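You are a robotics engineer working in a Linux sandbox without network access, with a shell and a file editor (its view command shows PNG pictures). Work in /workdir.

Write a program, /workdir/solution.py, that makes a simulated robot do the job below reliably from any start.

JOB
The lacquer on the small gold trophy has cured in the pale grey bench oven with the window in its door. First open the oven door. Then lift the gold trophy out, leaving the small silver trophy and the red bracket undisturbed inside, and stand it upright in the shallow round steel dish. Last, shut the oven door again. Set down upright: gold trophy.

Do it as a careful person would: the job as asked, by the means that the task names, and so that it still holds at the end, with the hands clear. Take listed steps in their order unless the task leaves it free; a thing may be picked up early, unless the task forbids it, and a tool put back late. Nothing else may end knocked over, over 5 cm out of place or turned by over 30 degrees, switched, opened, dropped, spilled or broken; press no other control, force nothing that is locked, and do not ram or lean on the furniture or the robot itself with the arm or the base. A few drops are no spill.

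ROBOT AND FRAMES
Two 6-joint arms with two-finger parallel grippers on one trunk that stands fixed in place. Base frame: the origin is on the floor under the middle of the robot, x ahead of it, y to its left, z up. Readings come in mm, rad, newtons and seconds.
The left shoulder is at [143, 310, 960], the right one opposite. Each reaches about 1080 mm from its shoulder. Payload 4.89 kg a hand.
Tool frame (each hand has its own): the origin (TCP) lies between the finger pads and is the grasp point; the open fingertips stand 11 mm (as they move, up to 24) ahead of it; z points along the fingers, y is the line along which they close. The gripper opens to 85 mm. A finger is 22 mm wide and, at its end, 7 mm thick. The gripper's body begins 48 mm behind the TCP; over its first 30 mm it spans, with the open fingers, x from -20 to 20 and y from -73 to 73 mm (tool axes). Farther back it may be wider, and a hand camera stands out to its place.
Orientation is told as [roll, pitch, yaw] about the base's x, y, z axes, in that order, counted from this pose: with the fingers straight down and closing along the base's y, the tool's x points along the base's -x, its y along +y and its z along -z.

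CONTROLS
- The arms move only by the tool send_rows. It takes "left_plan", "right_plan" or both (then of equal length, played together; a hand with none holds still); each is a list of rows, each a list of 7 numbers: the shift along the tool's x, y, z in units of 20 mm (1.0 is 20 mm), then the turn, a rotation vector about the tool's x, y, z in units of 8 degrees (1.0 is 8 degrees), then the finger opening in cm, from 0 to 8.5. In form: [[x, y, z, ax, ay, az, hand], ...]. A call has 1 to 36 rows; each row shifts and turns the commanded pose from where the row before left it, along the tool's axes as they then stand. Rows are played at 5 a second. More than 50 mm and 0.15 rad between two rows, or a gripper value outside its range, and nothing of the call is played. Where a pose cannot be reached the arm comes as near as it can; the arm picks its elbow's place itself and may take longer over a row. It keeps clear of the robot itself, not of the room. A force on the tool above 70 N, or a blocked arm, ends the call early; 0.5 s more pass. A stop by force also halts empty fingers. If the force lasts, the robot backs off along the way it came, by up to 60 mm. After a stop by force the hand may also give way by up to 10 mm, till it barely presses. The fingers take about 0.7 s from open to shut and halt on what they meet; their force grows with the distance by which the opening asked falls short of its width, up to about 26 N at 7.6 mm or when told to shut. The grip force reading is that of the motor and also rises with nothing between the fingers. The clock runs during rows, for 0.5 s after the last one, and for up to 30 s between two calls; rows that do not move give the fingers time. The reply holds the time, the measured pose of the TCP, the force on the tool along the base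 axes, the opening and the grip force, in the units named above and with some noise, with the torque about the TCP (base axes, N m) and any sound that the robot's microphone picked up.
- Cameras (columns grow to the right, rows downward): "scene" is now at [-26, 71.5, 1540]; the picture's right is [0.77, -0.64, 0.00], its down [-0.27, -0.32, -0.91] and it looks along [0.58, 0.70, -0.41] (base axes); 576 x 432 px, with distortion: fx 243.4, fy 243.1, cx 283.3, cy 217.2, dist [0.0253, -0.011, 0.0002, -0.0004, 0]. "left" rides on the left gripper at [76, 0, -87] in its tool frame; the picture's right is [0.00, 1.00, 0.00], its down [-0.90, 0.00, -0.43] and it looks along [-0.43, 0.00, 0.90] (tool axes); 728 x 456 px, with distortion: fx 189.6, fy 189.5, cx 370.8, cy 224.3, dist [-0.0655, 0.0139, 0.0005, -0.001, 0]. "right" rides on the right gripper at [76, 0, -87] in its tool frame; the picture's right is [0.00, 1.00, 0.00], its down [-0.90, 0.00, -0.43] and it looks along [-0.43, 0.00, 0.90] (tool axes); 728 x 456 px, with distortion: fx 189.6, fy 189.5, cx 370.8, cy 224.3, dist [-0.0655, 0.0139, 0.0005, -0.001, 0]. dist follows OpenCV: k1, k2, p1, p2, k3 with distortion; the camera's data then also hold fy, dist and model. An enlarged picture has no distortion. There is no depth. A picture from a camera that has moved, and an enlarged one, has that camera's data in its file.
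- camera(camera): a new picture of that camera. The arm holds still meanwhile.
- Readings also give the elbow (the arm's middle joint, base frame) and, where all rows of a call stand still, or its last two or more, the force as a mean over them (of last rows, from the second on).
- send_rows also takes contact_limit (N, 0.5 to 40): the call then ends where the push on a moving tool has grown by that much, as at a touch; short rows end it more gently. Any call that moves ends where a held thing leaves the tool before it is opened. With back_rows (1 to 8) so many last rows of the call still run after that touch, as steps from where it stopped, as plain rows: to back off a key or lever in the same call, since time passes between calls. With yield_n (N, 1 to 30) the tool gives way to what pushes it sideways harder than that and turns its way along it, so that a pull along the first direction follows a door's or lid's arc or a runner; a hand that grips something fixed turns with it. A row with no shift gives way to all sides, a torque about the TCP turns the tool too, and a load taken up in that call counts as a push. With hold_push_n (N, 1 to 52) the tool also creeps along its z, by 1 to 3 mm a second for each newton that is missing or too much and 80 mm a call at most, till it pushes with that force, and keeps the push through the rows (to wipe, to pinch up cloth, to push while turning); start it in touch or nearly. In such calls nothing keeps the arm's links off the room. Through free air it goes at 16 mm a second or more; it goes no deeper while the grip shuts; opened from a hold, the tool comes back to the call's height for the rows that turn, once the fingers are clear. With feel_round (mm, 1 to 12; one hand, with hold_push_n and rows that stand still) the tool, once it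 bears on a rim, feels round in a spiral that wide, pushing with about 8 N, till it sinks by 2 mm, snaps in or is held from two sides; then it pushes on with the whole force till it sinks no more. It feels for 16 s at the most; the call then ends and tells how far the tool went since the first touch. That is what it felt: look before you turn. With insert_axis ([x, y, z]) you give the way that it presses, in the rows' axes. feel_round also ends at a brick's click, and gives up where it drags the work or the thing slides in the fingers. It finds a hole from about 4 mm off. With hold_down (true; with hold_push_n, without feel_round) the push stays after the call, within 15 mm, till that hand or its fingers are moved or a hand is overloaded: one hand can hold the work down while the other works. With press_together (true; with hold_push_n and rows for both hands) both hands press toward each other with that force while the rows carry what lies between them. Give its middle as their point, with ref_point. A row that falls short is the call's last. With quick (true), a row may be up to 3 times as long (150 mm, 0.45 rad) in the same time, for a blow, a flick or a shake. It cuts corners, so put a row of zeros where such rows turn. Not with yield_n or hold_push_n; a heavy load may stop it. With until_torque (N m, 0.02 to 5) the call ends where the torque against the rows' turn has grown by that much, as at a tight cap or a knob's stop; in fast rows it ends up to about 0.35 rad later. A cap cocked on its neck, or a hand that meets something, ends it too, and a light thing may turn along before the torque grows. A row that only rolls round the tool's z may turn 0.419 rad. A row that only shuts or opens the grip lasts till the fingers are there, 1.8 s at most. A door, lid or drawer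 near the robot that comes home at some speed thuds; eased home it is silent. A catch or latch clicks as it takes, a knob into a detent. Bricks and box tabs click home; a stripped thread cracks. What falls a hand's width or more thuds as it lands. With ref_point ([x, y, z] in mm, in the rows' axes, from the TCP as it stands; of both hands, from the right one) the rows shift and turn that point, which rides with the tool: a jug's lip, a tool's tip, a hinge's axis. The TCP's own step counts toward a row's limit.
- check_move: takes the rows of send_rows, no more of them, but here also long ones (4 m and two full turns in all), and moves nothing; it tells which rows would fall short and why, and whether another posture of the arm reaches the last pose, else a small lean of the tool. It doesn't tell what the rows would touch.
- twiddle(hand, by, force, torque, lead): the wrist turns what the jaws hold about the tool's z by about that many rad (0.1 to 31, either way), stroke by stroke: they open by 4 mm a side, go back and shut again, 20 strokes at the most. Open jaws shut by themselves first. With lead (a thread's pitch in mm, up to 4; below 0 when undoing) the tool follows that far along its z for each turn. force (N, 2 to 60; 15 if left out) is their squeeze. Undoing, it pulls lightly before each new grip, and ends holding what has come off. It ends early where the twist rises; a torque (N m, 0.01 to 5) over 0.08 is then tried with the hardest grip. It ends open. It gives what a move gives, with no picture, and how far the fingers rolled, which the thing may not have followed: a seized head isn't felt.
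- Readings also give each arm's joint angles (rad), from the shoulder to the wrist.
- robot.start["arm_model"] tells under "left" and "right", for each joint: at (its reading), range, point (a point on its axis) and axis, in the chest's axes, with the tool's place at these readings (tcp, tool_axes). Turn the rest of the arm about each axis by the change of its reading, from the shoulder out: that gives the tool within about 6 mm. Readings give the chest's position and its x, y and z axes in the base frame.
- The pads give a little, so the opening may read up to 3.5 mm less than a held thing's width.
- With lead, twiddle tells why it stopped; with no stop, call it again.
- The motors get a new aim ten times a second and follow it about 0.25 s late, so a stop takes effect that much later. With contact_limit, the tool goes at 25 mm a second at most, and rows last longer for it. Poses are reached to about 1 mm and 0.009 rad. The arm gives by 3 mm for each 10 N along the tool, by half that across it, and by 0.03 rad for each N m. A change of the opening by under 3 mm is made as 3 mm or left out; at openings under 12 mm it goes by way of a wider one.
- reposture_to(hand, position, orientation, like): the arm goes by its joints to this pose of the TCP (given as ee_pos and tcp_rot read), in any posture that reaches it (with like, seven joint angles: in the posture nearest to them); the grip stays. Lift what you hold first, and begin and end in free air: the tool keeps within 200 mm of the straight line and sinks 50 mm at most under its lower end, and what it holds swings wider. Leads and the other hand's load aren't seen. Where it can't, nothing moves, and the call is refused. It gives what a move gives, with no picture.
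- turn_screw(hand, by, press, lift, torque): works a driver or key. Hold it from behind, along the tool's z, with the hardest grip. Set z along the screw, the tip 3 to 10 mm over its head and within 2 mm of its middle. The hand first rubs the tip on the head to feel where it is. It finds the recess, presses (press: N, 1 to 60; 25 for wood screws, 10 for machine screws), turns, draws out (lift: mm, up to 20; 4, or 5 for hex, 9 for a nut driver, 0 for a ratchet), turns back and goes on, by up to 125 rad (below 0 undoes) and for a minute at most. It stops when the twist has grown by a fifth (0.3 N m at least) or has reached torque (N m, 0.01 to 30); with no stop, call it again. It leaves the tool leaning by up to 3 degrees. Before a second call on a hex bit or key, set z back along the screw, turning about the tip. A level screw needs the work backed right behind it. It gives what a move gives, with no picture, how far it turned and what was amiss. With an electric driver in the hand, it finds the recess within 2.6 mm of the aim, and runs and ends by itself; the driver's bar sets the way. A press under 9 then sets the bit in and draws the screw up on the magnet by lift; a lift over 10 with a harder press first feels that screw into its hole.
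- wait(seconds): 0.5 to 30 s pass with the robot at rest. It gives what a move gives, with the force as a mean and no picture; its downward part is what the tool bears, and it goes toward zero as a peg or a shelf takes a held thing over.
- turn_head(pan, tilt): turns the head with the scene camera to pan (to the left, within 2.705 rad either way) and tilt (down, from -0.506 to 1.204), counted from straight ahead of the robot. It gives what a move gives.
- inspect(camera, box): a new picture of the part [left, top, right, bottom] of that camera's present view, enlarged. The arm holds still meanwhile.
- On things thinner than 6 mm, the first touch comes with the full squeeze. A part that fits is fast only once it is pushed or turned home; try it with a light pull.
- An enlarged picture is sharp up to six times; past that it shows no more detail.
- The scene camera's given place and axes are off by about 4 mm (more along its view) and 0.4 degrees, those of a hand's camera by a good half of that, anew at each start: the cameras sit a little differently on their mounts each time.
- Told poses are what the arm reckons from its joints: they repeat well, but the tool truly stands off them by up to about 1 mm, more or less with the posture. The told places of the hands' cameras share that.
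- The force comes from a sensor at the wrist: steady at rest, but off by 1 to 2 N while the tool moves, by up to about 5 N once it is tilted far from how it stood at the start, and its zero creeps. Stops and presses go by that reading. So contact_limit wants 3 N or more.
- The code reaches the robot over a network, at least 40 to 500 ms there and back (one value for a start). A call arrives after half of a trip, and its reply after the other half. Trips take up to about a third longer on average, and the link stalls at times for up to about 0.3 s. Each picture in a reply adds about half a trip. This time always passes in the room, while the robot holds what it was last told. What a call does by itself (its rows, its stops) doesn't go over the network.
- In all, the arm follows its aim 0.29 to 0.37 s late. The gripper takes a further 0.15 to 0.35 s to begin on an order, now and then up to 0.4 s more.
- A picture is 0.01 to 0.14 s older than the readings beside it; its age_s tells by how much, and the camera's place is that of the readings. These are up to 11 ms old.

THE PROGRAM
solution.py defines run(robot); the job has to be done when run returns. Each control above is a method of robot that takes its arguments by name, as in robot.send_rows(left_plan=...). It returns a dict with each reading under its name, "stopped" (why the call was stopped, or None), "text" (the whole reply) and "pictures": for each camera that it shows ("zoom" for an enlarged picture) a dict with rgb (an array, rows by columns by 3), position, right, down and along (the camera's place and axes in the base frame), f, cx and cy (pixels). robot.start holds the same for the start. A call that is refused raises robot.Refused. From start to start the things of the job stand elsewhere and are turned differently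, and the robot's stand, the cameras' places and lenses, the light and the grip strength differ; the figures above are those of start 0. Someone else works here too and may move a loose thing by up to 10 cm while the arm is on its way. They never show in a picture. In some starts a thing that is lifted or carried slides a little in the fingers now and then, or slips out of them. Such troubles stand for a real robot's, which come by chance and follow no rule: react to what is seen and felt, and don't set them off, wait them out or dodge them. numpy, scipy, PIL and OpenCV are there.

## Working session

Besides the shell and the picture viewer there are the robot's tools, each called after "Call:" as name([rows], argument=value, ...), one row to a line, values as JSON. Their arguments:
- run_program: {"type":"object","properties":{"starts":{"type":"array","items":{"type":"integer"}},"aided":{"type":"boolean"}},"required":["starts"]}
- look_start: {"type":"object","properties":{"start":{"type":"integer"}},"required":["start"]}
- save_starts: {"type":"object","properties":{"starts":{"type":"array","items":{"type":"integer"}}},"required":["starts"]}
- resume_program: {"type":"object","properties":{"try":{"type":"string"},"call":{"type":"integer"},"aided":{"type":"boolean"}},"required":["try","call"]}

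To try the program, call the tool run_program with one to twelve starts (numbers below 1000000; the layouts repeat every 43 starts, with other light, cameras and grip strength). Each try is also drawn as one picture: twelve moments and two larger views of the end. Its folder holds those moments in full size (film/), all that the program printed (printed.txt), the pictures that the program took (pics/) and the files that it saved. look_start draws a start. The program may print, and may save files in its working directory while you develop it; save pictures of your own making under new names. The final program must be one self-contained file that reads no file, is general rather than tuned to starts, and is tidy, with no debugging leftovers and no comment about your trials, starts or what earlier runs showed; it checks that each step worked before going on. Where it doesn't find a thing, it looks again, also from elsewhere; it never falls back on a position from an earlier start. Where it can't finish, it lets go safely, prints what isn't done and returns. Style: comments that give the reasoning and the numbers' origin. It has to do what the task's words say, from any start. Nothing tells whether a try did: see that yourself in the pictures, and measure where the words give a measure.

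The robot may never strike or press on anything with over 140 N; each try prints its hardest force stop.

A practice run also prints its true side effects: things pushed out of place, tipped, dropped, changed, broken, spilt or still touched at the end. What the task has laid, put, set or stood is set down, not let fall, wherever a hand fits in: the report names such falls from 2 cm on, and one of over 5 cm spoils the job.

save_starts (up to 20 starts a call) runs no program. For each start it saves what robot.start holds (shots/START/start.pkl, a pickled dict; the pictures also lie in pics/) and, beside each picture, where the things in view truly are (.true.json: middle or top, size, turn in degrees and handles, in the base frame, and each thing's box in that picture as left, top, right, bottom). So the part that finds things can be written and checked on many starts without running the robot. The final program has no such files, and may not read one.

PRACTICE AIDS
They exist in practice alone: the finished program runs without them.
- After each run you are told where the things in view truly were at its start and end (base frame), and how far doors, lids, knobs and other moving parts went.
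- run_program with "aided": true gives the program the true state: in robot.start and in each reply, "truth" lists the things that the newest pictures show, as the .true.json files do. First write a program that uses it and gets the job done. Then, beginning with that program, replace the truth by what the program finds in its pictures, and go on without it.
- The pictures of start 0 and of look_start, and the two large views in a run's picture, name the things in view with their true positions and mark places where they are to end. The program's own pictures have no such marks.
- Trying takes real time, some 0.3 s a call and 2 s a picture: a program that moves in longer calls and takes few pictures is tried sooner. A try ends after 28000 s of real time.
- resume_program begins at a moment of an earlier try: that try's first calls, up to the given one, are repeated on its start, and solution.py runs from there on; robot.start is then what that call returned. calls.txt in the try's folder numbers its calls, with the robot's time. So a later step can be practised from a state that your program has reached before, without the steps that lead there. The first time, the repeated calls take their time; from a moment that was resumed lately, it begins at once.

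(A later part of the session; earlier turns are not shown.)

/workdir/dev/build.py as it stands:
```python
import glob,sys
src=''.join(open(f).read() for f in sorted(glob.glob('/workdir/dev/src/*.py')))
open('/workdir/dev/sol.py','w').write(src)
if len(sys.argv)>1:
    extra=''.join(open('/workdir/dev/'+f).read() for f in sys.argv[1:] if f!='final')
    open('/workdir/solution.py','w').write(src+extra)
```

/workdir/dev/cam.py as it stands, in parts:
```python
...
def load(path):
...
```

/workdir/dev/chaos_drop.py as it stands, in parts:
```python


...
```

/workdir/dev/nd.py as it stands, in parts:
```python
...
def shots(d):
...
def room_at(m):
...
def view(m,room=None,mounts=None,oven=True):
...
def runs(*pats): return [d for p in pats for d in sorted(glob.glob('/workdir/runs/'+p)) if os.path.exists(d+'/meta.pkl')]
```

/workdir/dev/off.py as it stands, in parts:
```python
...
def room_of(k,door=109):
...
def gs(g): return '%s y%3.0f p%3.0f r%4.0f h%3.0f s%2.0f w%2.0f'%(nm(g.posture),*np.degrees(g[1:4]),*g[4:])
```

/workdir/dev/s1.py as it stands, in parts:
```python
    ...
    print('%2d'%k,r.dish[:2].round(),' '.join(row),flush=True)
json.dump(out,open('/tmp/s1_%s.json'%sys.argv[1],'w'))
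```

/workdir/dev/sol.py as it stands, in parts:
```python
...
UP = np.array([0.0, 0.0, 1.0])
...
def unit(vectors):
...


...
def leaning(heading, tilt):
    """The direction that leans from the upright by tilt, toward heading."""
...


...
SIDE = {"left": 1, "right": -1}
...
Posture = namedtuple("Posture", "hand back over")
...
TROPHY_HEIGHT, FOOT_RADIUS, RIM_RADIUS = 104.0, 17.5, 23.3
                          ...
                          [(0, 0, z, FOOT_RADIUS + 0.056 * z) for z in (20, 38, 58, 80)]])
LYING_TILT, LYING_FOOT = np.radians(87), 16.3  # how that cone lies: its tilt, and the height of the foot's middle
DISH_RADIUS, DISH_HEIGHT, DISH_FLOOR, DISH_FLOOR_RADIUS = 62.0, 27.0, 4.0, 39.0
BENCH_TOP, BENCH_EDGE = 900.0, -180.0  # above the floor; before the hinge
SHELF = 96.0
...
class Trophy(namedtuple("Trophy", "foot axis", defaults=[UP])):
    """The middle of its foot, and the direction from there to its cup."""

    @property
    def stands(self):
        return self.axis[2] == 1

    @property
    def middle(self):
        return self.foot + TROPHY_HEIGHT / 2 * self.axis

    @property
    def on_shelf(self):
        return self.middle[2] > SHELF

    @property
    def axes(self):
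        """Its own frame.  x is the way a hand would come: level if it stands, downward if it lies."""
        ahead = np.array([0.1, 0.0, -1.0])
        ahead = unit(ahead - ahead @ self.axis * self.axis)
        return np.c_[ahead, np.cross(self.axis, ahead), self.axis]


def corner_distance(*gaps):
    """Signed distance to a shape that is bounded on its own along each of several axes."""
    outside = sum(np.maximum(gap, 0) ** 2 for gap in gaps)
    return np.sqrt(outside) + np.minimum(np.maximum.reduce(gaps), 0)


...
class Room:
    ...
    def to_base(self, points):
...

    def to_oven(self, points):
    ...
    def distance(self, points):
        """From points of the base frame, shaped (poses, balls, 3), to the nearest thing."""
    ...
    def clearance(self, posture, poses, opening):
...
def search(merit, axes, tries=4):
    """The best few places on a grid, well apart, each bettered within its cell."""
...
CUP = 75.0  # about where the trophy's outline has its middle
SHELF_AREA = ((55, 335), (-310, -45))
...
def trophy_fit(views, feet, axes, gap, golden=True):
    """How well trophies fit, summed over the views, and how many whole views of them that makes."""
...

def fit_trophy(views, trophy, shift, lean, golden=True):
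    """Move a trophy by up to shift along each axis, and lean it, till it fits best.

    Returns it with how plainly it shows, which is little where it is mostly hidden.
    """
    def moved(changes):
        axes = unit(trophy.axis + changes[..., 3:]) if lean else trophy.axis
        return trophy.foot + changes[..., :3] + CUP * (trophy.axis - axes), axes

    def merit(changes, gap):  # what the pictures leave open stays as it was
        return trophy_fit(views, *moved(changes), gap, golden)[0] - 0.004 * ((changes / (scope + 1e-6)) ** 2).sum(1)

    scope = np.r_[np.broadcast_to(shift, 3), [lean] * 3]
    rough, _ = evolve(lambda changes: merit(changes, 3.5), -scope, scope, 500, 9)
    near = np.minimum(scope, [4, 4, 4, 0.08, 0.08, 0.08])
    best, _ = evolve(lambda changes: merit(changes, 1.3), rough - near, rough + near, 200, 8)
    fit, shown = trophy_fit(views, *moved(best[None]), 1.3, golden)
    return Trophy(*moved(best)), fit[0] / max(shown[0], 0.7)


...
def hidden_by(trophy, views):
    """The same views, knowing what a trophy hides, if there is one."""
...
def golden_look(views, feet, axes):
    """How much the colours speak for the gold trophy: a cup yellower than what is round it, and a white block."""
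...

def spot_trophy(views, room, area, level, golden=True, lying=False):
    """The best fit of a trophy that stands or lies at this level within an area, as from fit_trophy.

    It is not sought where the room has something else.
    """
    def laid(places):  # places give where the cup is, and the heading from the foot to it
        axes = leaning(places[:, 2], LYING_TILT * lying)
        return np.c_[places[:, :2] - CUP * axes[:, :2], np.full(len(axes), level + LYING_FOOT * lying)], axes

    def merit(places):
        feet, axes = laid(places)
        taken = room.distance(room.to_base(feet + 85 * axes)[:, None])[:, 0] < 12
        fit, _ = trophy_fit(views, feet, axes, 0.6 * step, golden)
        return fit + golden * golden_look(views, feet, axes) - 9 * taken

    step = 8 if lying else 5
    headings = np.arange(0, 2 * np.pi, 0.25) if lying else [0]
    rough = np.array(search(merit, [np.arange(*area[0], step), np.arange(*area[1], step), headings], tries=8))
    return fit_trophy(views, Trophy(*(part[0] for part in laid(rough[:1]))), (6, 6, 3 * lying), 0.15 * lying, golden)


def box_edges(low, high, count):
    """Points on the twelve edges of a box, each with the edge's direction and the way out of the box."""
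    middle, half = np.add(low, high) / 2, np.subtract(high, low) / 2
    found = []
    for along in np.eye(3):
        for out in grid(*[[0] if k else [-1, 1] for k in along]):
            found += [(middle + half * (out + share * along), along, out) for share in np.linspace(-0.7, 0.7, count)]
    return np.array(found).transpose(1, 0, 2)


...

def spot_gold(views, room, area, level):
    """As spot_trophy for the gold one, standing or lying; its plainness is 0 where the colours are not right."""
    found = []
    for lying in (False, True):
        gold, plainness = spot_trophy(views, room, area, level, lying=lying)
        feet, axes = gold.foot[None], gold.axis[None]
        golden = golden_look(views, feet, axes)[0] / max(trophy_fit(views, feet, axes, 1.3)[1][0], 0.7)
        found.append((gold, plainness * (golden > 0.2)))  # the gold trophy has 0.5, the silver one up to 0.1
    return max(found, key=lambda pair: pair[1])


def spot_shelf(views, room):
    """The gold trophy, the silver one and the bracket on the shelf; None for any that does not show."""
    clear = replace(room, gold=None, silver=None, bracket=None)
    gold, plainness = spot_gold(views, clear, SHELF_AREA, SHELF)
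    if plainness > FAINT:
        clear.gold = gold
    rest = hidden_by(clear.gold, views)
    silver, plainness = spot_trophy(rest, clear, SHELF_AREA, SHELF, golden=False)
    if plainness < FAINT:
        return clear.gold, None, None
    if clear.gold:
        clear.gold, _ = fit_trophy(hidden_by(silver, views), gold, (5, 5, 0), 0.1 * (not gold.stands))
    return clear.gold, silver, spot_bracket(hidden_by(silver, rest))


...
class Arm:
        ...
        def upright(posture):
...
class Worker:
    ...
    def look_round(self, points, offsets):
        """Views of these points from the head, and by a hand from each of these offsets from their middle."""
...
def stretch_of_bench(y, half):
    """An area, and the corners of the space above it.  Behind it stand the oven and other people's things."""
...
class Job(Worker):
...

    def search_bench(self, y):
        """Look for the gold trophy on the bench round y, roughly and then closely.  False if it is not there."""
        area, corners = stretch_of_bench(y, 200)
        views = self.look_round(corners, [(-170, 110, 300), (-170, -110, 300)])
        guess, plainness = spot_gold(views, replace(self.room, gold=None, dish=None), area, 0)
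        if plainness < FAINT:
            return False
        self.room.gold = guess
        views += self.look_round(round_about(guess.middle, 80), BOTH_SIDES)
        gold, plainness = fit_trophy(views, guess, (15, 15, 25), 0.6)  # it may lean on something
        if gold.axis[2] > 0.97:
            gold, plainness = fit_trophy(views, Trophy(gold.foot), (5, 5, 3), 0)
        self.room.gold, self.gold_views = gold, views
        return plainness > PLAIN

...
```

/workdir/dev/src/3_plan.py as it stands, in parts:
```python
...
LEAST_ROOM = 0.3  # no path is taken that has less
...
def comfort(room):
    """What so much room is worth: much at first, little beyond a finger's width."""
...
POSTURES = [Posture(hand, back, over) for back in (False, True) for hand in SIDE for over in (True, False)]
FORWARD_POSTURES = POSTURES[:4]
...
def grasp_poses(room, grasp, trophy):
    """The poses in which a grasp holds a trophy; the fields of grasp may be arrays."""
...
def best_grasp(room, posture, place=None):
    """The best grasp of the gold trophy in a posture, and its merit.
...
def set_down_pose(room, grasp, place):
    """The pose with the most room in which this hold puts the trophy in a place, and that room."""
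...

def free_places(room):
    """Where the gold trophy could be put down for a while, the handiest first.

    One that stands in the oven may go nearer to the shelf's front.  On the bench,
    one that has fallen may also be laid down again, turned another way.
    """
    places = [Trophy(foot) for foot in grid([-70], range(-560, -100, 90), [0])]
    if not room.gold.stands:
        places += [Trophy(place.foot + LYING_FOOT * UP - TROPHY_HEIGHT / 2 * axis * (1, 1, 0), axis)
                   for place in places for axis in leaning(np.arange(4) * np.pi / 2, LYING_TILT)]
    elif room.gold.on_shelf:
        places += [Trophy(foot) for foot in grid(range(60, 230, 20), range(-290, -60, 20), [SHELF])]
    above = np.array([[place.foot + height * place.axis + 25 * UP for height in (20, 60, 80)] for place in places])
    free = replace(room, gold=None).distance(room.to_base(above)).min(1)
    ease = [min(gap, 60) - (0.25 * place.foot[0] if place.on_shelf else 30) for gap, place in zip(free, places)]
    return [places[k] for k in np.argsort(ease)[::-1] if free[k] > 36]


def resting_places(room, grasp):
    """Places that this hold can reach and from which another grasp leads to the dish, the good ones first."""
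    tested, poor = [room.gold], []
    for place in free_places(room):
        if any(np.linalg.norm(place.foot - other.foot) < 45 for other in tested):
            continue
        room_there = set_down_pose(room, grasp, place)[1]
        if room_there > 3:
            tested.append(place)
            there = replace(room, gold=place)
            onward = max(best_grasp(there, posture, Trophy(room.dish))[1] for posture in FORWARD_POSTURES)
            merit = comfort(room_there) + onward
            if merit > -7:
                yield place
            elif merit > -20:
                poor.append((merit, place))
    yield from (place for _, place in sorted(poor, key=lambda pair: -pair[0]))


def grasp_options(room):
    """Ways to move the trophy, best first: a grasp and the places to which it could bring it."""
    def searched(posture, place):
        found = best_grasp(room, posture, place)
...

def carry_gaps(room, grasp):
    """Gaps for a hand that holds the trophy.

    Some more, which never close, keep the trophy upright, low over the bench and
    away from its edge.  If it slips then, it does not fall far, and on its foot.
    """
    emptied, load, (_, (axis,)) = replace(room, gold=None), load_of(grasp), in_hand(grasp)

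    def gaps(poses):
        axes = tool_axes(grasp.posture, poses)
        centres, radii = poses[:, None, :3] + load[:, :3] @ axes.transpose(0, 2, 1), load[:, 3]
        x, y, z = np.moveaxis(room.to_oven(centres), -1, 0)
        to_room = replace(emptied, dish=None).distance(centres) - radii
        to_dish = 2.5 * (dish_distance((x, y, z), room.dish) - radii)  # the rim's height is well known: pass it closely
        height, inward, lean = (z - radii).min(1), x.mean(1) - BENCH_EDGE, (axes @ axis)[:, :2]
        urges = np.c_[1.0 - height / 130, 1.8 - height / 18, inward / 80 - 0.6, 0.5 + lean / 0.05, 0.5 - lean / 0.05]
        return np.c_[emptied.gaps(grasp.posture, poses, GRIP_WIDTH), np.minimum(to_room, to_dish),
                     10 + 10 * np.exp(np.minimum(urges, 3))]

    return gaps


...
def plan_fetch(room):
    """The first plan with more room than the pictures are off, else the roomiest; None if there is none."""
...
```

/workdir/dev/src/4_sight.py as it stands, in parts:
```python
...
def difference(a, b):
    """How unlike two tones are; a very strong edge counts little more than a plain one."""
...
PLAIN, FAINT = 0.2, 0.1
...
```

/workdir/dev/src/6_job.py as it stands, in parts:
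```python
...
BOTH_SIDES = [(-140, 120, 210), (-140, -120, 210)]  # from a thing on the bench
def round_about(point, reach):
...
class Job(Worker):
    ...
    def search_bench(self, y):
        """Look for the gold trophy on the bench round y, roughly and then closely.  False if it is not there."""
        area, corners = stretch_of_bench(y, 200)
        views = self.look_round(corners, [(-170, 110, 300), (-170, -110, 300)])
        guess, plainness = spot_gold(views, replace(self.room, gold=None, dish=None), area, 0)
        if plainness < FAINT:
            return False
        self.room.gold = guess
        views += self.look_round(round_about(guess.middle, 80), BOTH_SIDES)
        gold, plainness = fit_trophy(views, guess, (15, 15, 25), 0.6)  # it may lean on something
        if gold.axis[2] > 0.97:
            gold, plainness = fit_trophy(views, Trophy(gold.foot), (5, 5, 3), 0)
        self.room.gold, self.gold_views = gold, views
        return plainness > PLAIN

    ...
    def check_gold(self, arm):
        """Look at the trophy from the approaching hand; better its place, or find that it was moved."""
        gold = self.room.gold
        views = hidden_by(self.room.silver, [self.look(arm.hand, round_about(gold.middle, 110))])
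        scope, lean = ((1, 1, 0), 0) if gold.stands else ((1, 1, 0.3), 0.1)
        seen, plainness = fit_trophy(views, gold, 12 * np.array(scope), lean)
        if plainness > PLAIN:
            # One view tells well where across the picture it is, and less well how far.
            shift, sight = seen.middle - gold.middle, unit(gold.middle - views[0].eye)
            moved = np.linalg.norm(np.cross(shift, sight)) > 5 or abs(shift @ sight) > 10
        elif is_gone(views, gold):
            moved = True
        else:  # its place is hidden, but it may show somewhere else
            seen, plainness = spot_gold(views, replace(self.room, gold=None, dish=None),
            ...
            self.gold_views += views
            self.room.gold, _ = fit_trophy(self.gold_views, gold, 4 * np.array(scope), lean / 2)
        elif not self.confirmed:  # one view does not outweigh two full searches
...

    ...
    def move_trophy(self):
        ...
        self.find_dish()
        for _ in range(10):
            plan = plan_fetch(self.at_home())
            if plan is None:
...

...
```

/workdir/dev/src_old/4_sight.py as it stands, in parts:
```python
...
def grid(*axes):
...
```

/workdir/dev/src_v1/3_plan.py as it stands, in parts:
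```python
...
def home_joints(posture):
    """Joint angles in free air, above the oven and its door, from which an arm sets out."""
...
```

```bash
cd /workdir; rm -rf dev/src_v2; cp -r dev/src dev/src_v2; cp solution.py dev/final_v2.py; python3 - <<'E'
import re
def sub(f,a,b):
    p='/workdir/dev/src/'+f; s=open(p).read(); assert s.count(a)==1,(f,a,s.count(a)); open(p,'w').write(s.replace(a,b))
sub('2_room.py','''    @property
    def middle(self):''','''    @property
    def lies(self):
        return np.isclose(self.axis[2], np.cos(LYING_TILT))

    @property
    def play(self):
        """Along and about which axes its support lets it move; one that leans on something may do all."""
        return np.array([(1, 1, 0), (0, 0, self.lies)]) if self.stands or self.lies else np.ones((2, 3))

    @property
    def middle(self):''')
sub('2_room.py','''def corner_distance(*gaps):''','''def resting(points, axes, height):
    """The feet of trophies that rest on a flat top, with their axes over these points at this height along them."""
    sine = np.hypot(axes[..., 0], axes[..., 1])
    rise = np.maximum(LYING_FOOT * sine, LYING_RIM * sine - TROPHY_HEIGHT * axes[..., 2])
    return points - height * axes * (1, 1, 0) + rise[..., None] * UP


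def corner_distance(*gaps):''')
sub('2_room.py','''LYING_TILT, LYING_FOOT = np.radians(87), 16.3  # how that cone lies: its tilt, and the height of the foot's middle
''','''LYING_TILT, LYING_FOOT, LYING_RIM = np.radians(87), 16.3, 21.7  # how that cone lies, with the heights of its ends
''')
sub('4_sight.py','''def fit_trophy(views, trophy, shift, lean, golden=True):
    """Move a trophy by up to shift along each axis, and lean it, till it fits best.

    Returns it with how plainly it shows, which is little where it is mostly hidden.
    """
    def moved(changes):
        axes = unit(trophy.axis + changes[..., 3:]) if lean else trophy.axis
        return''','''def fit_trophy(views, trophy, shift, turn, golden=True):
    """Move a trophy by up to shift along each axis and turn about each, till it fits best.

    Returns it with how plainly it shows, which is little where it is mostly hidden.
    """
    def moved(changes):
        axes = Rotation.from_rotvec(changes[..., 3:]).apply(trophy.axis) if np.any(turn) else trophy.axis
        return''')
sub('4_sight.py','scope = np.r_[np.broadcast_to(shift, 3), [lean] * 3]','scope = np.r_[np.broadcast_to(shift, 3), np.broadcast_to(turn, 3)]')
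s=open('/workdir/dev/src/4_sight.py').read()
a=s.index('def spot_trophy('); b=s.index('def box_edges(')
s=s[:a]+'''def spot_trophy(views, room, area, levels, tilts, golden=True):
    """The best fit of a trophy whose cup is within an area, as from fit_trophy.

    It rests at one of these levels with one of these tilts, and is not sought where the room has something else.
    """
    def laid(places):
        axes = leaning(places[:, 3], places[:, 4])
        return resting(places[:, :3], axes, CUP), axes

    def merit(places):
        feet, axes = laid(places)
        taken = room.distance(room.to_base(feet + 85 * axes)[:, None])[:, 0] < 12
        fit, _ = trophy_fit(views, feet, axes, 0.6 * step, golden)
        return fit + golden * golden_look(views, feet, axes) - 9 * taken

    step, headings = (8, np.arange(0, 2 * np.pi, 0.25)) if any(tilts) else (5, [0])
    rough = search(merit, [np.arange(*area[0], step), np.arange(*area[1], step), levels, headings, tilts], tries=8)
    trophy = Trophy(*(part[0] for part in laid(rough[0][None])))
    return fit_trophy(views, trophy, *(trophy.play * [[6], [0.15]]), golden)


'''+s[b:]
a=s.index('def spot_gold('); b=s.index('def spot_shelf(')
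s=s[:a]+'''def spot_gold(views, room, area, level):
    """As spot_trophy for the gold one, standing, lying or leaning; its plainness is 0 where the colours are wrong."""
    def spot(*where):
        gold, plainness = spot_trophy(views, room, *where)
        feet, axes = gold.foot[None], gold.axis[None]
        golden = golden_look(views, feet, axes)[0] / max(trophy_fit(views, feet, axes, 1.3)[1][0], 0.7)
        return gold, plainness * (golden > 0.2)  # the gold trophy has 0.5, the silver one up to 0.1

    gold, plainness = max((spot(area, [level], [tilt]) for tilt in (0, LYING_TILT)), key=lambda pair: pair[1])
    near = (gold.foot + CUP * gold.axis)[:2, None] + (-32, 33)
    leant = spot(near, [level, level + 12], np.arange(0.35, 2.0, 0.2))
    return leant if leant[1] > plainness + 0.05 else (gold, plainness)  # with more play it always fits a little better


'''+s[b:]
open('/workdir/dev/src/4_sight.py','w').write(s)
sub('4_sight.py','spot_trophy(rest, clear, SHELF_AREA, SHELF, golden=False)','spot_trophy(rest, clear, SHELF_AREA, [SHELF], [0], golden=False)')
sub('4_sight.py','fit_trophy(hidden_by(silver, views), gold, (5, 5, 0), 0.1 * (not gold.stands))','fit_trophy(hidden_by(silver, views), gold, *(gold.play * [[5], [0.1]]))')
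E
cat > dev/s2.py <<'E'
from nd import *
import sol
_st=sol.spot_trophy; LOG=[]
def st(*a,**k):
    r=_st(*a,**k); LOG.append(r); return r
sol.spot_trophy=st
def ts(t): return '%s t%3.0f h%4.0f'%(t.middle.round(0),np.degrees(np.arccos(t.axis[2])),np.degrees(np.arctan2(*t.axis[1::-1])))
for d in runs(*sys.argv[1:]):
    M=shots(d); eps=[]
    for k,m in enumerate(M):
        if m['tag']=='search_bench':
            if not eps or eps[-1][-1]!=k-1 or len(eps[-1])==6: eps.append([])
            eps[-1].append(k)
    for e in eps:
        room=room_at(M[e[-1]]); V=[view(M[k],room) for k in e]; g=M[e[-1]]['truth'].get('gold')
        if g is None: continue
        tm=room.to_oven(g['centre']); t=time.time(); cl=replace(room,gold=None,dish=None)
        a,pa=sol.spot_gold(V[:3],cl,stretch_of_bench(tm[1]+20,200)[0],0); LOG.clear()
        b,pb=sol.spot_gold(V,cl,a.middle[:2,None]+(-60,61),0)
        print(d[-11:],len(e),'true',tm.round(),'t%3d'%g.get('tilt',0),'| first %.2f e%4.1f'%(pa,np.linalg.norm(a.middle-tm)),'|',ts(b),'e%4.1f'%np.linalg.norm(b.middle-tm),' '.join('%.2f'%p for _,p in LOG),'%.0fs'%(time.time()-t),flush=True)
E
cd dev; python3 build.py; (ulimit -v 1400000; timeout 550 python3 s2.py '046*' '032*' '038_start18' > /tmp/a.txt 2>&1 & timeout 550 python3 s2.py '033*' '035*' > /tmp/b.txt 2>&1; wait); cat /tmp/a.txt /tmp/b.txt
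```

```text
046_start41 6 true [ -11. -270.   43.] t 55 | first 0.34 e 1.9 | [ -11. -271.   41.] t 53 h  -7 e 2.6 0.18 0.07 0.34 7s
046_start41 6 true [ -11. -270.   43.] t 55 | first 0.36 e 4.7 | [  -7. -272.   42.] t 50 h  -6 e 4.3 0.16 0.08 0.32 7s
046_start41 6 true [ -11. -270.   43.] t 55 | first 0.32 e 4.7 | [  -7. -272.   42.] t 50 h  -6 e 4.6 0.16 0.08 0.32 7s
046_start41 6 true [ -42. -394.   19.] t 87 | first 0.25 e 3.1 | [ -39. -396.   19.] t 87 h  39 e 3.3 0.08 0.25 0.30 7s
046_start41 6 true [ -42. -394.   19.] t 87 | first 0.22 e 2.7 | [ -44. -393.   19.] t 87 h  33 e 2.6 0.07 0.24 0.25 7s
046_start41 6 true [ -74. -289.   19.] t 87 | first 0.32 e 2.7 | [ -77. -290.   19.] t 87 h 179 e 2.8 0.10 0.29 0.33 7s
046_start41 6 true [ -69. -380.   19.] t 87 | first 0.28 e 2.5 | [ -71. -382.   19.] t 87 h-180 e 2.8 0.09 0.28 0.32 7s
046_start41 6 true [ -77. -378.   19.] t 87 | first 0.30 e 2.0 | [ -79. -379.   19.] t 87 h 180 e 2.1 0.09 0.29 0.32 7s
046_start41 6 true [ -93. -376.   19.] t 87 | first 0.29 e 2.5 | [ -95. -376.   16.] t 90 h 180 e 3.4 0.08 0.26 0.32 7s
046_start41 6 true [ -93. -376.   19.] t 87 | first 0.26 e 1.9 | [ -95. -376.   16.] t 89 h 180 e 3.8 0.09 0.25 0.32 7s
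046_start41 6 true [ -72. -290.   19.] t 87 | first 0.31 e 2.5 | [ -74. -291.   19.] t 87 h 179 e 2.5 0.08 0.29 0.33 7s
032_start59 6 true [-108. -540.   56.] t  0 | first 0.29 e 6.9 | [-108. -540.   55.] t  2 h -15 e 1.0 0.30 0.13 0.38 8s
/032_start7 6 true [-107. -260.   20.] t 87 | first 0.43 e 0.9 | [-107. -259.   19.] t 87 h-170 e 0.9 0.05 0.40 0.40 8s
038_start18 6 true [ -88. -463.   56.] t  0 | first 0.36 e 6.2 | [ -90. -462.   57.] t  3 h  -2 e 2.4 0.32 0.09 0.38 8s
033_start18 6 true [ -88. -462.   56.] t  0 | first 0.36 e 1.5 | [ -89. -462.   57.] t  3 h  -2 e 1.2 0.32 0.09 0.38 7s
033_start28 6 true [-123. -457.   41.] t 68 | first 0.45 e 1.2 | [-124. -456.   40.] t 70 h-126 e 1.3 0.08 0.16 0.43 7s
033_start28 6 true [ -72. -556.   53.] t  0 | first 0.38 e 1.6 | [ -72. -555.   52.] t  0 h   0 e 1.5 0.40 0.14 0.41 7s
/033_start8 6 true [ -81. -306.   52.] t  0 | first 0.35 e 0.6 | [ -81. -306.   52.] t  0 h   0 e 0.3 0.38 0.15 0.38 7s
/033_start8 6 true [  33. -675.   56.] t  0 | first 0.29 e 7.3 | [  35. -674.   55.] t  1 h 174 e 2.4 0.30 0.11 0.35 7s
/035_start1 6 true [ -59. -298.   52.] t  0 | first 0.41 e 0.5 | [ -58. -298.   52.] t  0 h   0 e 0.4 0.42 0.12 0.43 7s
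/035_start1 6 true [  15. -603.   56.] t  0 | first 0.39 e 1.0 | [  15. -602.   56.] t  2 h  15 e 1.0 0.32 0.12 0.42 7s
035_start24 6 true [ -94. -236.   19.] t 87 | first 0.44 e 0.6 | [ -94. -236.   19.] t 87 h 160 e 0.6 0.07 0.42 0.42 8s
035_start27 6 true [ -81. -276.   53.] t  0 | first 0.44 e 1.2 | [ -82. -276.   52.] t  0 h   0 e 1.3 0.43 0.15 0.44 7s
035_start27 6 true [ -82. -276.   53.] t  0 | first 0.38 e 0.9 | [ -82. -276.   52.] t  0 h   0 e 0.9 0.40 0.16 0.39 7s
/035_start3 6 true [ -55. -219.   19.] t 87 | first 0.39 e 1.6 | [ -56. -218.   19.] t 87 h  68 e 1.2 0.08 0.40 0.40 7s
/035_start3 6 true [-106. -214.   19.] t 87 | first 0.45 e 1.1 | [-106. -213.   19.] t 87 h  60 e 0.6 0.09 0.46 0.45 8s
/035_start3 6 true [ -34. -576.   19.] t 87 | first 0.31 e 1.6 | [ -35. -576.   19.] t 87 h -39 e 0.9 0.10 0.32 0.33 8s
035_start30 6 true [ -31. -404.   19.] t 87 | first 0.34 e 0.5 | [ -31. -404.   19.] t 87 h -58 e 0.3 0.08 0.35 0.36 7s
035_start30 6 true [ -75. -226.   19.] t 87 | first 0.41 e 0.5 | [ -75. -226.   19.] t 87 h  -5 e 0.4 0.09 0.41 0.41 7s
035_start30 6 true [ -54. -310.   19.] t 87 | first 0.40 e 0.7 | [ -54. -310.   19.] t 87 h-168 e 0.6 0.10 0.40 0.41 8s
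035_start31 6 true [-21. -86.  19.] t 87 | first 0.39 e 1.1 | [-21. -85.  19.] t 87 h  99 e 0.8 0.08 0.41 0.41 7s
035_start31 6 true [ -70. -290.   19.] t 87 | first 0.44 e 0.6 | [ -71. -290.   19.] t 87 h-180 e 0.6 0.09 0.42 0.43 7s
035_start32 6 true [-141. -301.   18.] t 88 | first 0.42 e 1.3 | [-141. -301.   19.] t 87 h 152 e 1.1 0.06 0.42 0.42 7s
```

```bash
cd /workdir; cat > dev/ed.py <<'E'
def sub(f,a,b):
    p='/workdir/dev/src/'+f; s=open(p).read(); assert s.count(a)==1,(f,a,s.count(a)); open(p,'w').write(s.replace(a,b))
def block(f,start,end,new):
    p='/workdir/dev/src/'+f; s=open(p).read(); assert s.count(start)==1,(start,s.count(start)); a=s.index(start); b=s.index(end,a+1); open(p,'w').write(s[:a]+new+s[b:])
E
cd dev; python3 - <<'E'
from ed import *
block('4_sight.py','    gold, plainness = max((spot(area','def spot_shelf(','''    plain = max((spot(area, [level], [tilt]) for tilt in (0, LYING_TILT)), key=lambda pair: pair[1])
    cup = plain[0].foot + CUP * plain[0].axis
    leant = spot(cup[:2, None] + (-32, 33), [level, level + 12], np.arange(0.35, 2.0, 0.2))
    # With more play a shape always fits a little better, so leaning has to make a real difference.
    return leant if leant[1] > plain[1] + 0.05 and np.linalg.norm(leant[0].foot - plain[0].foot) > 10 else plain


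''')
block('6_job.py','        area, corners = stretch_of_bench(y, 200)','        self.room.gold, self.gold_views = gold, views\n        return plainness > PLAIN','''        area, corners = stretch_of_bench(y, 200)
        clear = replace(self.room, gold=None, dish=None)
        views = self.look_round(corners, [(-170, 110, 300), (-170, -110, 300)])
        guess, plainness = spot_gold(views, clear, area, 0)
        if plainness < FAINT:
            return False
        self.room.gold = guess
        views += self.look_round(round_about(guess.middle, 80), BOTH_SIDES)
        gold, plainness = spot_gold(views, clear, guess.middle[:2, None] + (-60, 61), 0)
        if gold.stands:  # on the bench, or a little higher in the dish
            gold, plainness = fit_trophy(views, gold, (6, 6, 5), 0)
''')
sub('6_job.py','''        scope, lean = ((1, 1, 0), 0) if gold.stands else ((1, 1, 0.3), 0.1)
        seen, plainness = fit_trophy(views, gold, 12 * np.array(scope), lean)
''','''        scope = gold.play * [(12, 12, 3), (0.1, 0.1, 0.1)]
        seen, plainness = fit_trophy(views, gold, *scope)
''')
sub('6_job.py','fit_trophy(self.gold_views, gold, 4 * np.array(scope), lean / 2)','fit_trophy(self.gold_views, gold, *(scope / 3))')
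sub('6_job.py','for _ in range(10):\n            plan = plan_fetch','for _ in range(20):\n            plan = plan_fetch')
block('3_plan.py','def free_places(room):','def carry_gaps(','''def free_places(room):
    """Where the gold trophy could be put down for a while, the handiest first.

    One that stands in the oven may go nearer to the shelf's front.  One that has fallen may be
    laid down again with its cup toward the robot, from where a hand can best tip it upright.
    """
    spots = grid([-70], range(-560, -100, 90), [0])
    places = [Trophy(spot) for spot in spots]
    if not room.gold.stands:
        places += [Trophy(resting(spot, axis, TROPHY_HEIGHT / 2), axis)
                   for spot in spots for axis in leaning(np.pi + np.array([0, 0.9, -0.9]), LYING_TILT)]
    elif room.gold.on_shelf:
        places += [Trophy(foot) for foot in grid(range(60, 230, 20), range(-290, -60, 20), [SHELF])]
    above = np.array([[place.foot + height * place.axis + 25 * UP for height in (20, 60, 80)] for place in places])
    free = replace(room, gold=None).distance(room.to_base(above)).min(1)
    ease = [min(gap, 60) - (0.25 * place.foot[0] if place.on_shelf else 30) for gap, place in zip(free, places)]
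    return [places[k] for k in np.argsort(ease)[::-1] if free[k] > 36]


def resting_places(room, grasp, least):
    """Places that this hold can reach and from which a grasp of more than least merit leads to the dish."""
    tested, poor = [room.gold], []
    for place in free_places(room):
        if any(np.linalg.norm(place.foot - other.foot) < 45 for other in tested):
            continue
        room_there = set_down_pose(room, grasp, place)[1]
        if room_there > 3:
            tested.append(place)
            there = replace(room, gold=place)
            onward = max(best_grasp(there, posture, Trophy(room.dish))[1] for posture in FORWARD_POSTURES)
            if comfort(room_there) + onward > good_merit(place) - 2:
                yield place
            elif onward > least:
                poor.append((comfort(room_there) + onward, place))
    yield from (place for _, place in sorted(poor, key=lambda pair: -pair[0]))


def good_merit(trophy):
    """A grasp that has this merit is taken at once.  Fingertips that take a fallen trophy are always near the bench."""
    return -5 if trophy.stands else -9


def grasp_options(room):
    """Ways to move the trophy, best first: a grasp and the places to which it could bring it."""
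    def searched(posture, place):
        found = best_grasp(room, posture, place)
        if -60 < found[1] < good + 1:  # near the limit it pays to search longer
            found = max([found] + [best_grasp(room, posture, place) for _ in range(3)], key=lambda pair: pair[1])
        return found

    def usable(options):
        for grasp, _, direct in sorted(options, key=lambda option: -option[1]):
            if room.clearance(grasp.posture, grasp_poses(room, grasp, room.gold), grasp.opening)[0] > LEAST_ROOM:
                if not direct:
                    yield grasp, resting_places(room, grasp, least)
                elif set_down_pose(room, grasp, dish)[1] > 3:
                    yield grasp, [dish]

    dish, good = Trophy(room.dish), good_merit(room.gold)
    options = [(*searched(posture, dish), True) for posture in FORWARD_POSTURES]
    yield from usable([option for option in options if option[1] > good])
    options = [option for option in options if option[1] <= good]
    # Taking it twice is slower and gives more chances to go wrong, so it must gain something.
    least = max([-20] + [merit + 2 for _, merit, _ in options])
    for posture in POSTURES:
        grasp, merit = searched(posture, None)
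        options.append((grasp, merit + good + 2 - 0.7 * posture.back, False))
    yield from usable(options)


''')
E
python3 build.py; awk 'length>120{print FILENAME": "FNR}' src/*.py
cat > s3.py <<'E'
from off import *
rng=np.random.default_rng(int(sys.argv[1]))
C=[c for f in ('0','1') for c in json.load(open('/tmp/s1_%s.json'%f)) if c[3]<-9][int(sys.argv[1])::2]
for k,foot,ax,m in C:
    room=room_of(k,64 if k==0 else 109); room.parked={h:home_joints(Posture(h,False,False)) for h in SIDE}
    room.gold=Trophy(np.array(foot),np.array(ax)); out='%2d %s %4.0f m%3.0f:'%(k,room.gold.middle[:2].round(),np.degrees(np.arctan2(*room.gold.axis[1::-1])),m)
    for step in range(4):
        t0=time.time(); p=plan_fetch(room)
        if p is None: out+=' NO %.0fs'%(time.time()-t0); break
        kind='dish' if p.place.foot is room.dish else ('stand' if p.place.stands else 'LAY')
        out+=' | %s rm%.0f %s %.0fs'%(gs(p.grasp).replace('  ',' '),p.room,kind,time.time()-t0)
        if kind=='dish': break
        room.gold=p.place
    print(out,flush=True)
E
(ulimit -v 1400000; timeout 570 python3 s3.py 0 > /tmp/a.txt 2>&1 & timeout 570 python3 s3.py 1 > /tmp/b.txt 2>&1; wait); cat /tmp/a.txt /tmp/b.txt
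```

```text
 0 [ -80. -471.]   36 m-19: NO 67s
 0 [ -84. -455.]  -24 m-25: | R u y 13 p-17 r-182 h 91 s15 w56 rm2 dish 48s
 4 [-136. -469.]  -46 m-13: | R u y -5 p 22 r 178 h 35 s 9 w58 rm3 dish 28s
 6 [ -47. -462.]   77 m -9: | R u y -5 p 8 r 178 h 58 s10 w47 rm3 dish 25s
 8 [  -4. -125.]    5 m-11: | R u y 0 p -2 r  0 h 62 s 9 w60 rm2 LAY 113s | R u y -4 p 25 r-179 h 64 s10 w68 rm10 dish 7s
10 [ -18. -454.]  -42 m-27: | R u y -6 p-36 r -17 h 63 s12 w51 rm1 LAY 74s | R u y -5 p 7 r 179 h 65 s 9 w85 rm10 dish 8s
12 [ -24. -309.]  -63 m-20: | R u y -4 p -9 r -1 h 57 s 9 w52 rm5 LAY 25s | R u y 2 p 25 r 175 h 65 s 9 w60 rm5 dish 8s
16 [ -22. -509.]  -26 m-13: | R u y 6 p 1 r -17 h 61 s10 w68 rm4 dish 22s
 0 [ -52. -138.]   96 m-24: NO 16s
 4 [   0. -219.]   14 m-10: | L u y 2 p-17 r-180 h 54 s10 w51 rm2 LAY 161s | R u y -4 p 10 r 181 h 61 s 9 w81 rm10 dish 9s
 6 [ -17. -170.]   17 m-14: | R u y 5 p -7 r-175 h 72 s 9 w80 rm5 dish 14s
 6 [  10. -146.]  -43 m-21: | R u y 15 p 9 r 176 h 39 s14 w44 rm2 dish 120s
 8 [ -36. -411.]  -55 m-12: | R u y 10 p 6 r 174 h 55 s11 w47 rm3 dish 20s
12 [ -19. -544.]   57 m-23: | R u y 5 p -2 r  0 h 61 s 9 w55 rm6 LAY 21s | R u y 3 p 24 r -3 h 66 s10 w54 rm5 dish 9s
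12 [ -82. -317.]   -3 m-20: | L u y -0 p 3 r -0 h 63 s 8 w67 rm10 LAY 18s | R u y -7 p 72 r -3 h 66 s 8 w79 rm5 dish 7s
20 [  -2. -172.]   84 m-19: | L u y-20 p -6 r  1 h 51 s16 w44 rm1 dish 121s
22 [ -14. -267.]   70 m -9: | R u y -6 p 7 r 181 h 60 s11 w48 rm3 dish 14s
```

```bash
cd /workdir; python3 dev/mk_resume.py 41 slipped; tail -5 solution.py
```

```text
                q=robot.wait(seconds=1); q=robot.camera(camera='scene'); _truth(q); log('AFTER',_tt('gold'),r.to_oven(arm.position))
                if _MODE=='carry': return
        job.attempt('a',job.move_trophy); job.attempt('b',job.let_go,job.shut_door,job.park_both)
    except Exception:
        log(_tb.format_exc()); raise
```

Call:
resume_program(try="039_start41", call=58, aided=true)

```text
start 41: the program ran to its end; ended at 337 s after 69 calls; force stops 0; side effects: trophy is still touched; picture: runs/047_start41/film.png
truly, at the start (base frame, mm): curing oven door middle [765.0, 29.0, 1074.0], turned to 0.0 degrees (shut 0.0, open 110.0); trophy middle [859.0, 23.0, 1048.0], turned -126.0 degrees; steel parts dish middle [854.0, -436.0, 913.0], turned -164.0 degrees; trophy middle [983.0, -74.0, 1048.0], turned 91.0 degrees; powdered bracket middle [847.0, 126.0, 1018.0], turned -80.0 degrees; curing oven heat dial middle [768.0, -225.0, 1100.0], turned to 0.0 degrees (shut 0.0, open 90.0)
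truly, at the end (base frame, mm): curing oven door middle [765.0, 29.0, 1074.0], turned to 0.0 degrees (shut 0.0, open 110.0); trophy middle [458.0, -273.0, 1343.0], turned -135.0 degrees; steel parts dish middle [854.0, -436.0, 913.0], turned -164.0 degrees; trophy middle [983.0, -74.0, 1048.0], turned 91.0 degrees; powdered bracket middle [847.0, 126.0, 1018.0], turned -80.0 degrees; curing oven heat dial middle [768.0, -225.0, 1100.0], turned to 0.0 degrees (shut 0.0, open 90.0)
truly, parts that move: curing oven door turns from 0 (shut) to 110 (open) degrees: 0 at the start, 0 to 108.8 on the way, 0 at the end; curing oven heat dial turns from 0 (shut) to 90 (open) degrees: 0 at the start, 0 to 0 on the way, 0 at the end; curing oven stop button slides from 0 (shut) to 5 (open) mm: -0 at the start, -0 to -0 on the way, -0 at the end; curing oven start button slides from 0 (shut) to 5 (open) mm: -0 at the start, -0 to -0 on the way, -0 at the end; paint shaker start button slides from 0 (shut) to 5 (open) mm: -0 at the start, -0 to -0 on the way, -0 at the end; paint shaker stop button slides from 0 (shut) to 5 (open) mm: -0 at the start, -0 to -0 on the way, -0 at the end; shaker clamp arm turns from 0 (shut) to 100 (open) degrees: -0 at the start, -0 to -0 on the way, -0 at the end; shaker clamp turns from 0 (shut) to 100 (open) degrees: -0 at the start, -0 to -0 on the way, -0 at the end
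NOT DONE: a, because the gold trophy is neither in the oven nor on the bench.
```

View /workdir/runs/047_start41/film.png

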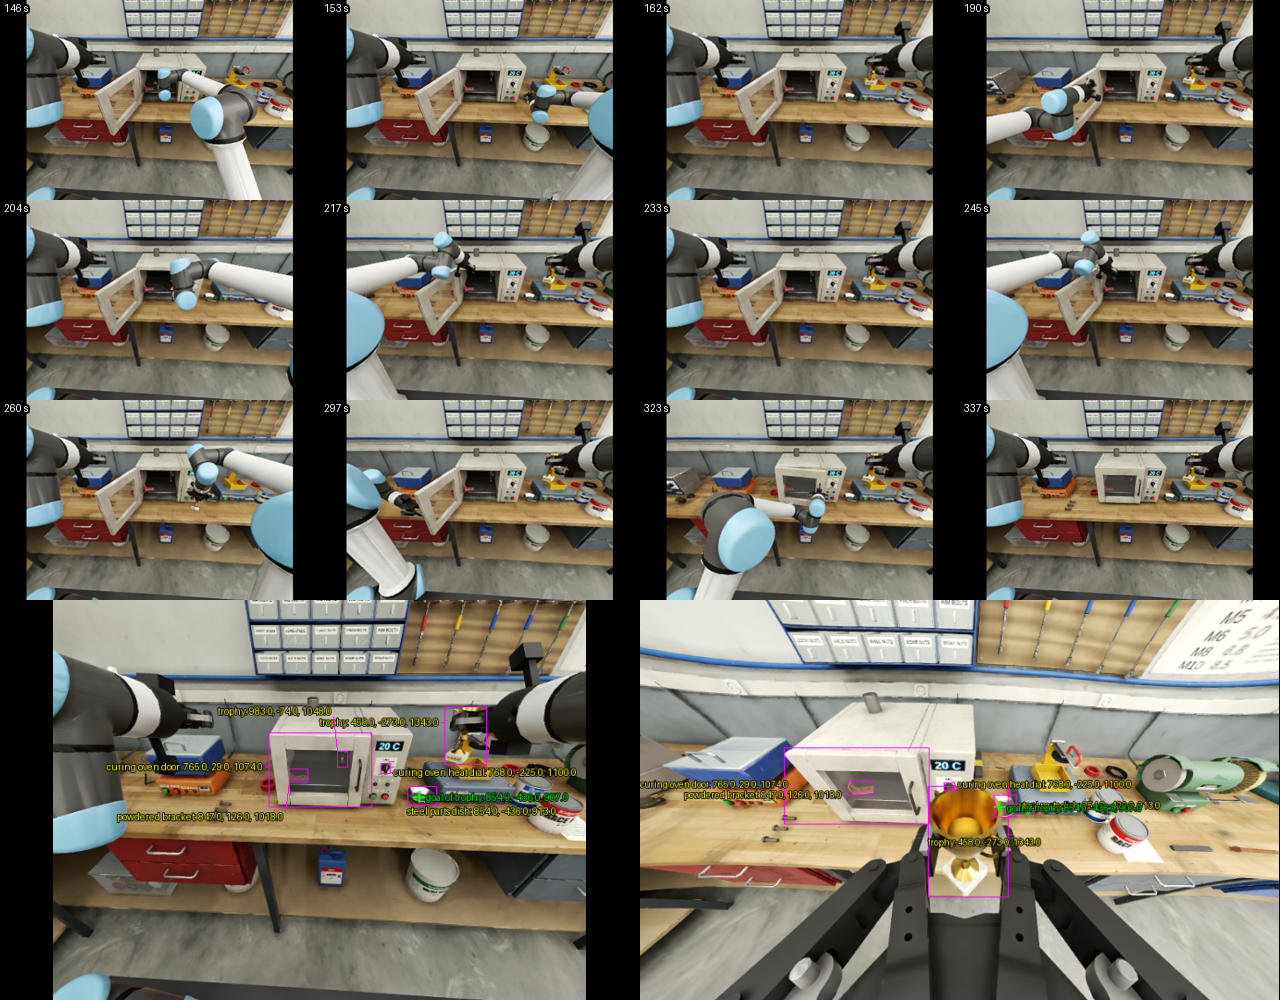

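```bash
cd /workdir; d=runs/047_start41; cut -c1-170 $d/log.txt | grep -v -e repo -e find_path | head -50; sed -n '54,64p' $d/calls.txt | cut -c1-200; sed -n '54,62p' runs/046_start41/calls.txt | cut -c1-200
```

```text
  #1 155s r send n3  [ -49.4 -578.6  153.2] F [1.7, 0.4, 0.9] w 42.3  
> search_bench
  #2 160s r send n16  [-307.7 -482.4  470.4] F [2.0, -0.6, -0.2] w 42.3  
  #4 162s l send n2  [-304.5   62.4  471.2] F [-2.2, -2.5, -0.1] w 29.9  
  #6 look scene [330, 174, 470, 279]
  #7 166s r send n12  [-171.9 -475.7  220.9] F [0.4, -0.4, -1.4] w 42.3  
  #8 look right [173, 37, 596, 302]
  #9 169s r send n11  [-177.5 -676.5  194.9] F [0.9, 0.0, -2.4] w 42.1  
  #10 look right [126, 30, 578, 314]
    fit_trophy [ 135.9 -642.8    0. ] plain 0.04 0.1s
    fit_trophy [  29.5 -672.9   16.3] ax[0.12 0.99 0.05] plain 0.13 0.1s
    fit_trophy [ 133.6 -720.4   12.4] ax[0.21 0.82 0.53] plain 0.12 0.1s
    spot_gold [ 135.9 -642.8    0. ] plain 0.00 3.7s
< search_bench cpu 5s False gold [ -49.3 -578.7    0. ] true mid [-193. -685.  162.]
> survey
  #11 177s r send n15  [-305.4 -482.3  471.5] F [2.0, -0.7, -1.2] w 41.6  
  #12 181s l send n18  [-132.6 -238.   234.6] F [-3.7, -2.8, 0.0] w 29.9  
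  #13 look left [0, 0, 728, 456]
  #14 look left [175, 0, 531, 223]
  #15 190s l send n34  [-214.7  -35.1  288.6] F [-2.4, -1.9, -0.5] w 29.9  
  #16 look left [81, 0, 517, 273]
  #17 look left [229, 40, 509, 215]
  #18 193s l send n12  [-304.1   60.8  469.9] F [-3.0, -2.3, 0.2] w 29.9  
  #19 197s r send n16  [-155.5 -232.2  230.8] F [2.4, 0.3, -0.5] w 41.6  
  #20 look right [0, 0, 728, 456]
  #21 look right [223, 14, 573, 233]
  #22 204s r send n28  [-151.3 -286.2  251.1] F [1.8, -0.3, -0.7] w 41.6  
  #23 look right [96, 0, 643, 342]
  #24 look right [170, 0, 524, 221]
  #25 208s r send n14  [-304.9 -482.5  470.9] F [2.0, 0.0, -0.4] w 40.7  
  #26 look scene [225, 118, 400, 250]
    fit_oven 0.87 0.0s
    fit_trophy [ 229.1 -284.6   96. ] plain 0.24 0.1s
    fit_trophy [  65.9 -137.   112.3] ax[-0.25 0.97 0.05] plain 0.10 0.1s
    fit_trophy [  75.5 -134.4  115.8] ax[-0.81 0.48 0.34] plain 0.09 0.1s
    spot_gold [  65.9 -137.   112.3] ax[-0.25 0.97 0.05] plain 0.10 4.3s
    fit_trophy [ 229.1 -284.6   96. ] plain 0.20 0.1s
  #27 217s l send n15  [ -40.3 -122.5  329. ] F [-1.4, -0.4, -0.3] w 29.9  
  #28 look left [193, 0, 728, 334]
  #29 look left [252, 61, 544, 244]
  #30 221s l send n15  [-302.7   62.1  469.2] F [-2.8, -2.5, -0.5] w 29.9  
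  #31 225s r send n17  [ -48.7 -267.4  162.9] F [1.6, -0.1, -1.1] w 40.7  
  #32 look right [0, 0, 728, 456]
  #33 look right [187, 46, 529, 260]
  #34 228s r send n7  [ -60.  -190.2  100.2] F [2.2, 0.0, 0.8] w 40.7  
  #35 look right [0, 0, 728, 456]
  #36 look right [173, 24, 551, 261]
  #37 233s r send n19  [-303.4 -482.2  471. ] F [2.1, -0.3, -0.4] w 40.7  
  #38 look scene [225, 118, 401, 250]
    fit_oven 0.87 0.0s
54 140.4 s inspect
55 142.8 s send_rows
56 144.9 s send_rows
57 146.4 s send_rows
58 153.3 s send_rows
59 153.4 s camera
60 153.4 s camera
61 153.5 s camera
62 154.8 s send_rows
63 159.6 s send_rows
64 160.5 s reposture_to
54 140.4 s inspect
55 142.8 s send_rows
56 144.9 s send_rows
57 146.4 s send_rows
58 150.8 s send_rows
59 150.9 s camera
60 151.0 s camera
61 151.0 s camera
62 152.4 s send_rows
```

```bash
cd /workdir; python3 dev/build.py logged.py chaos_drop.py
```

```text
(no output)
```

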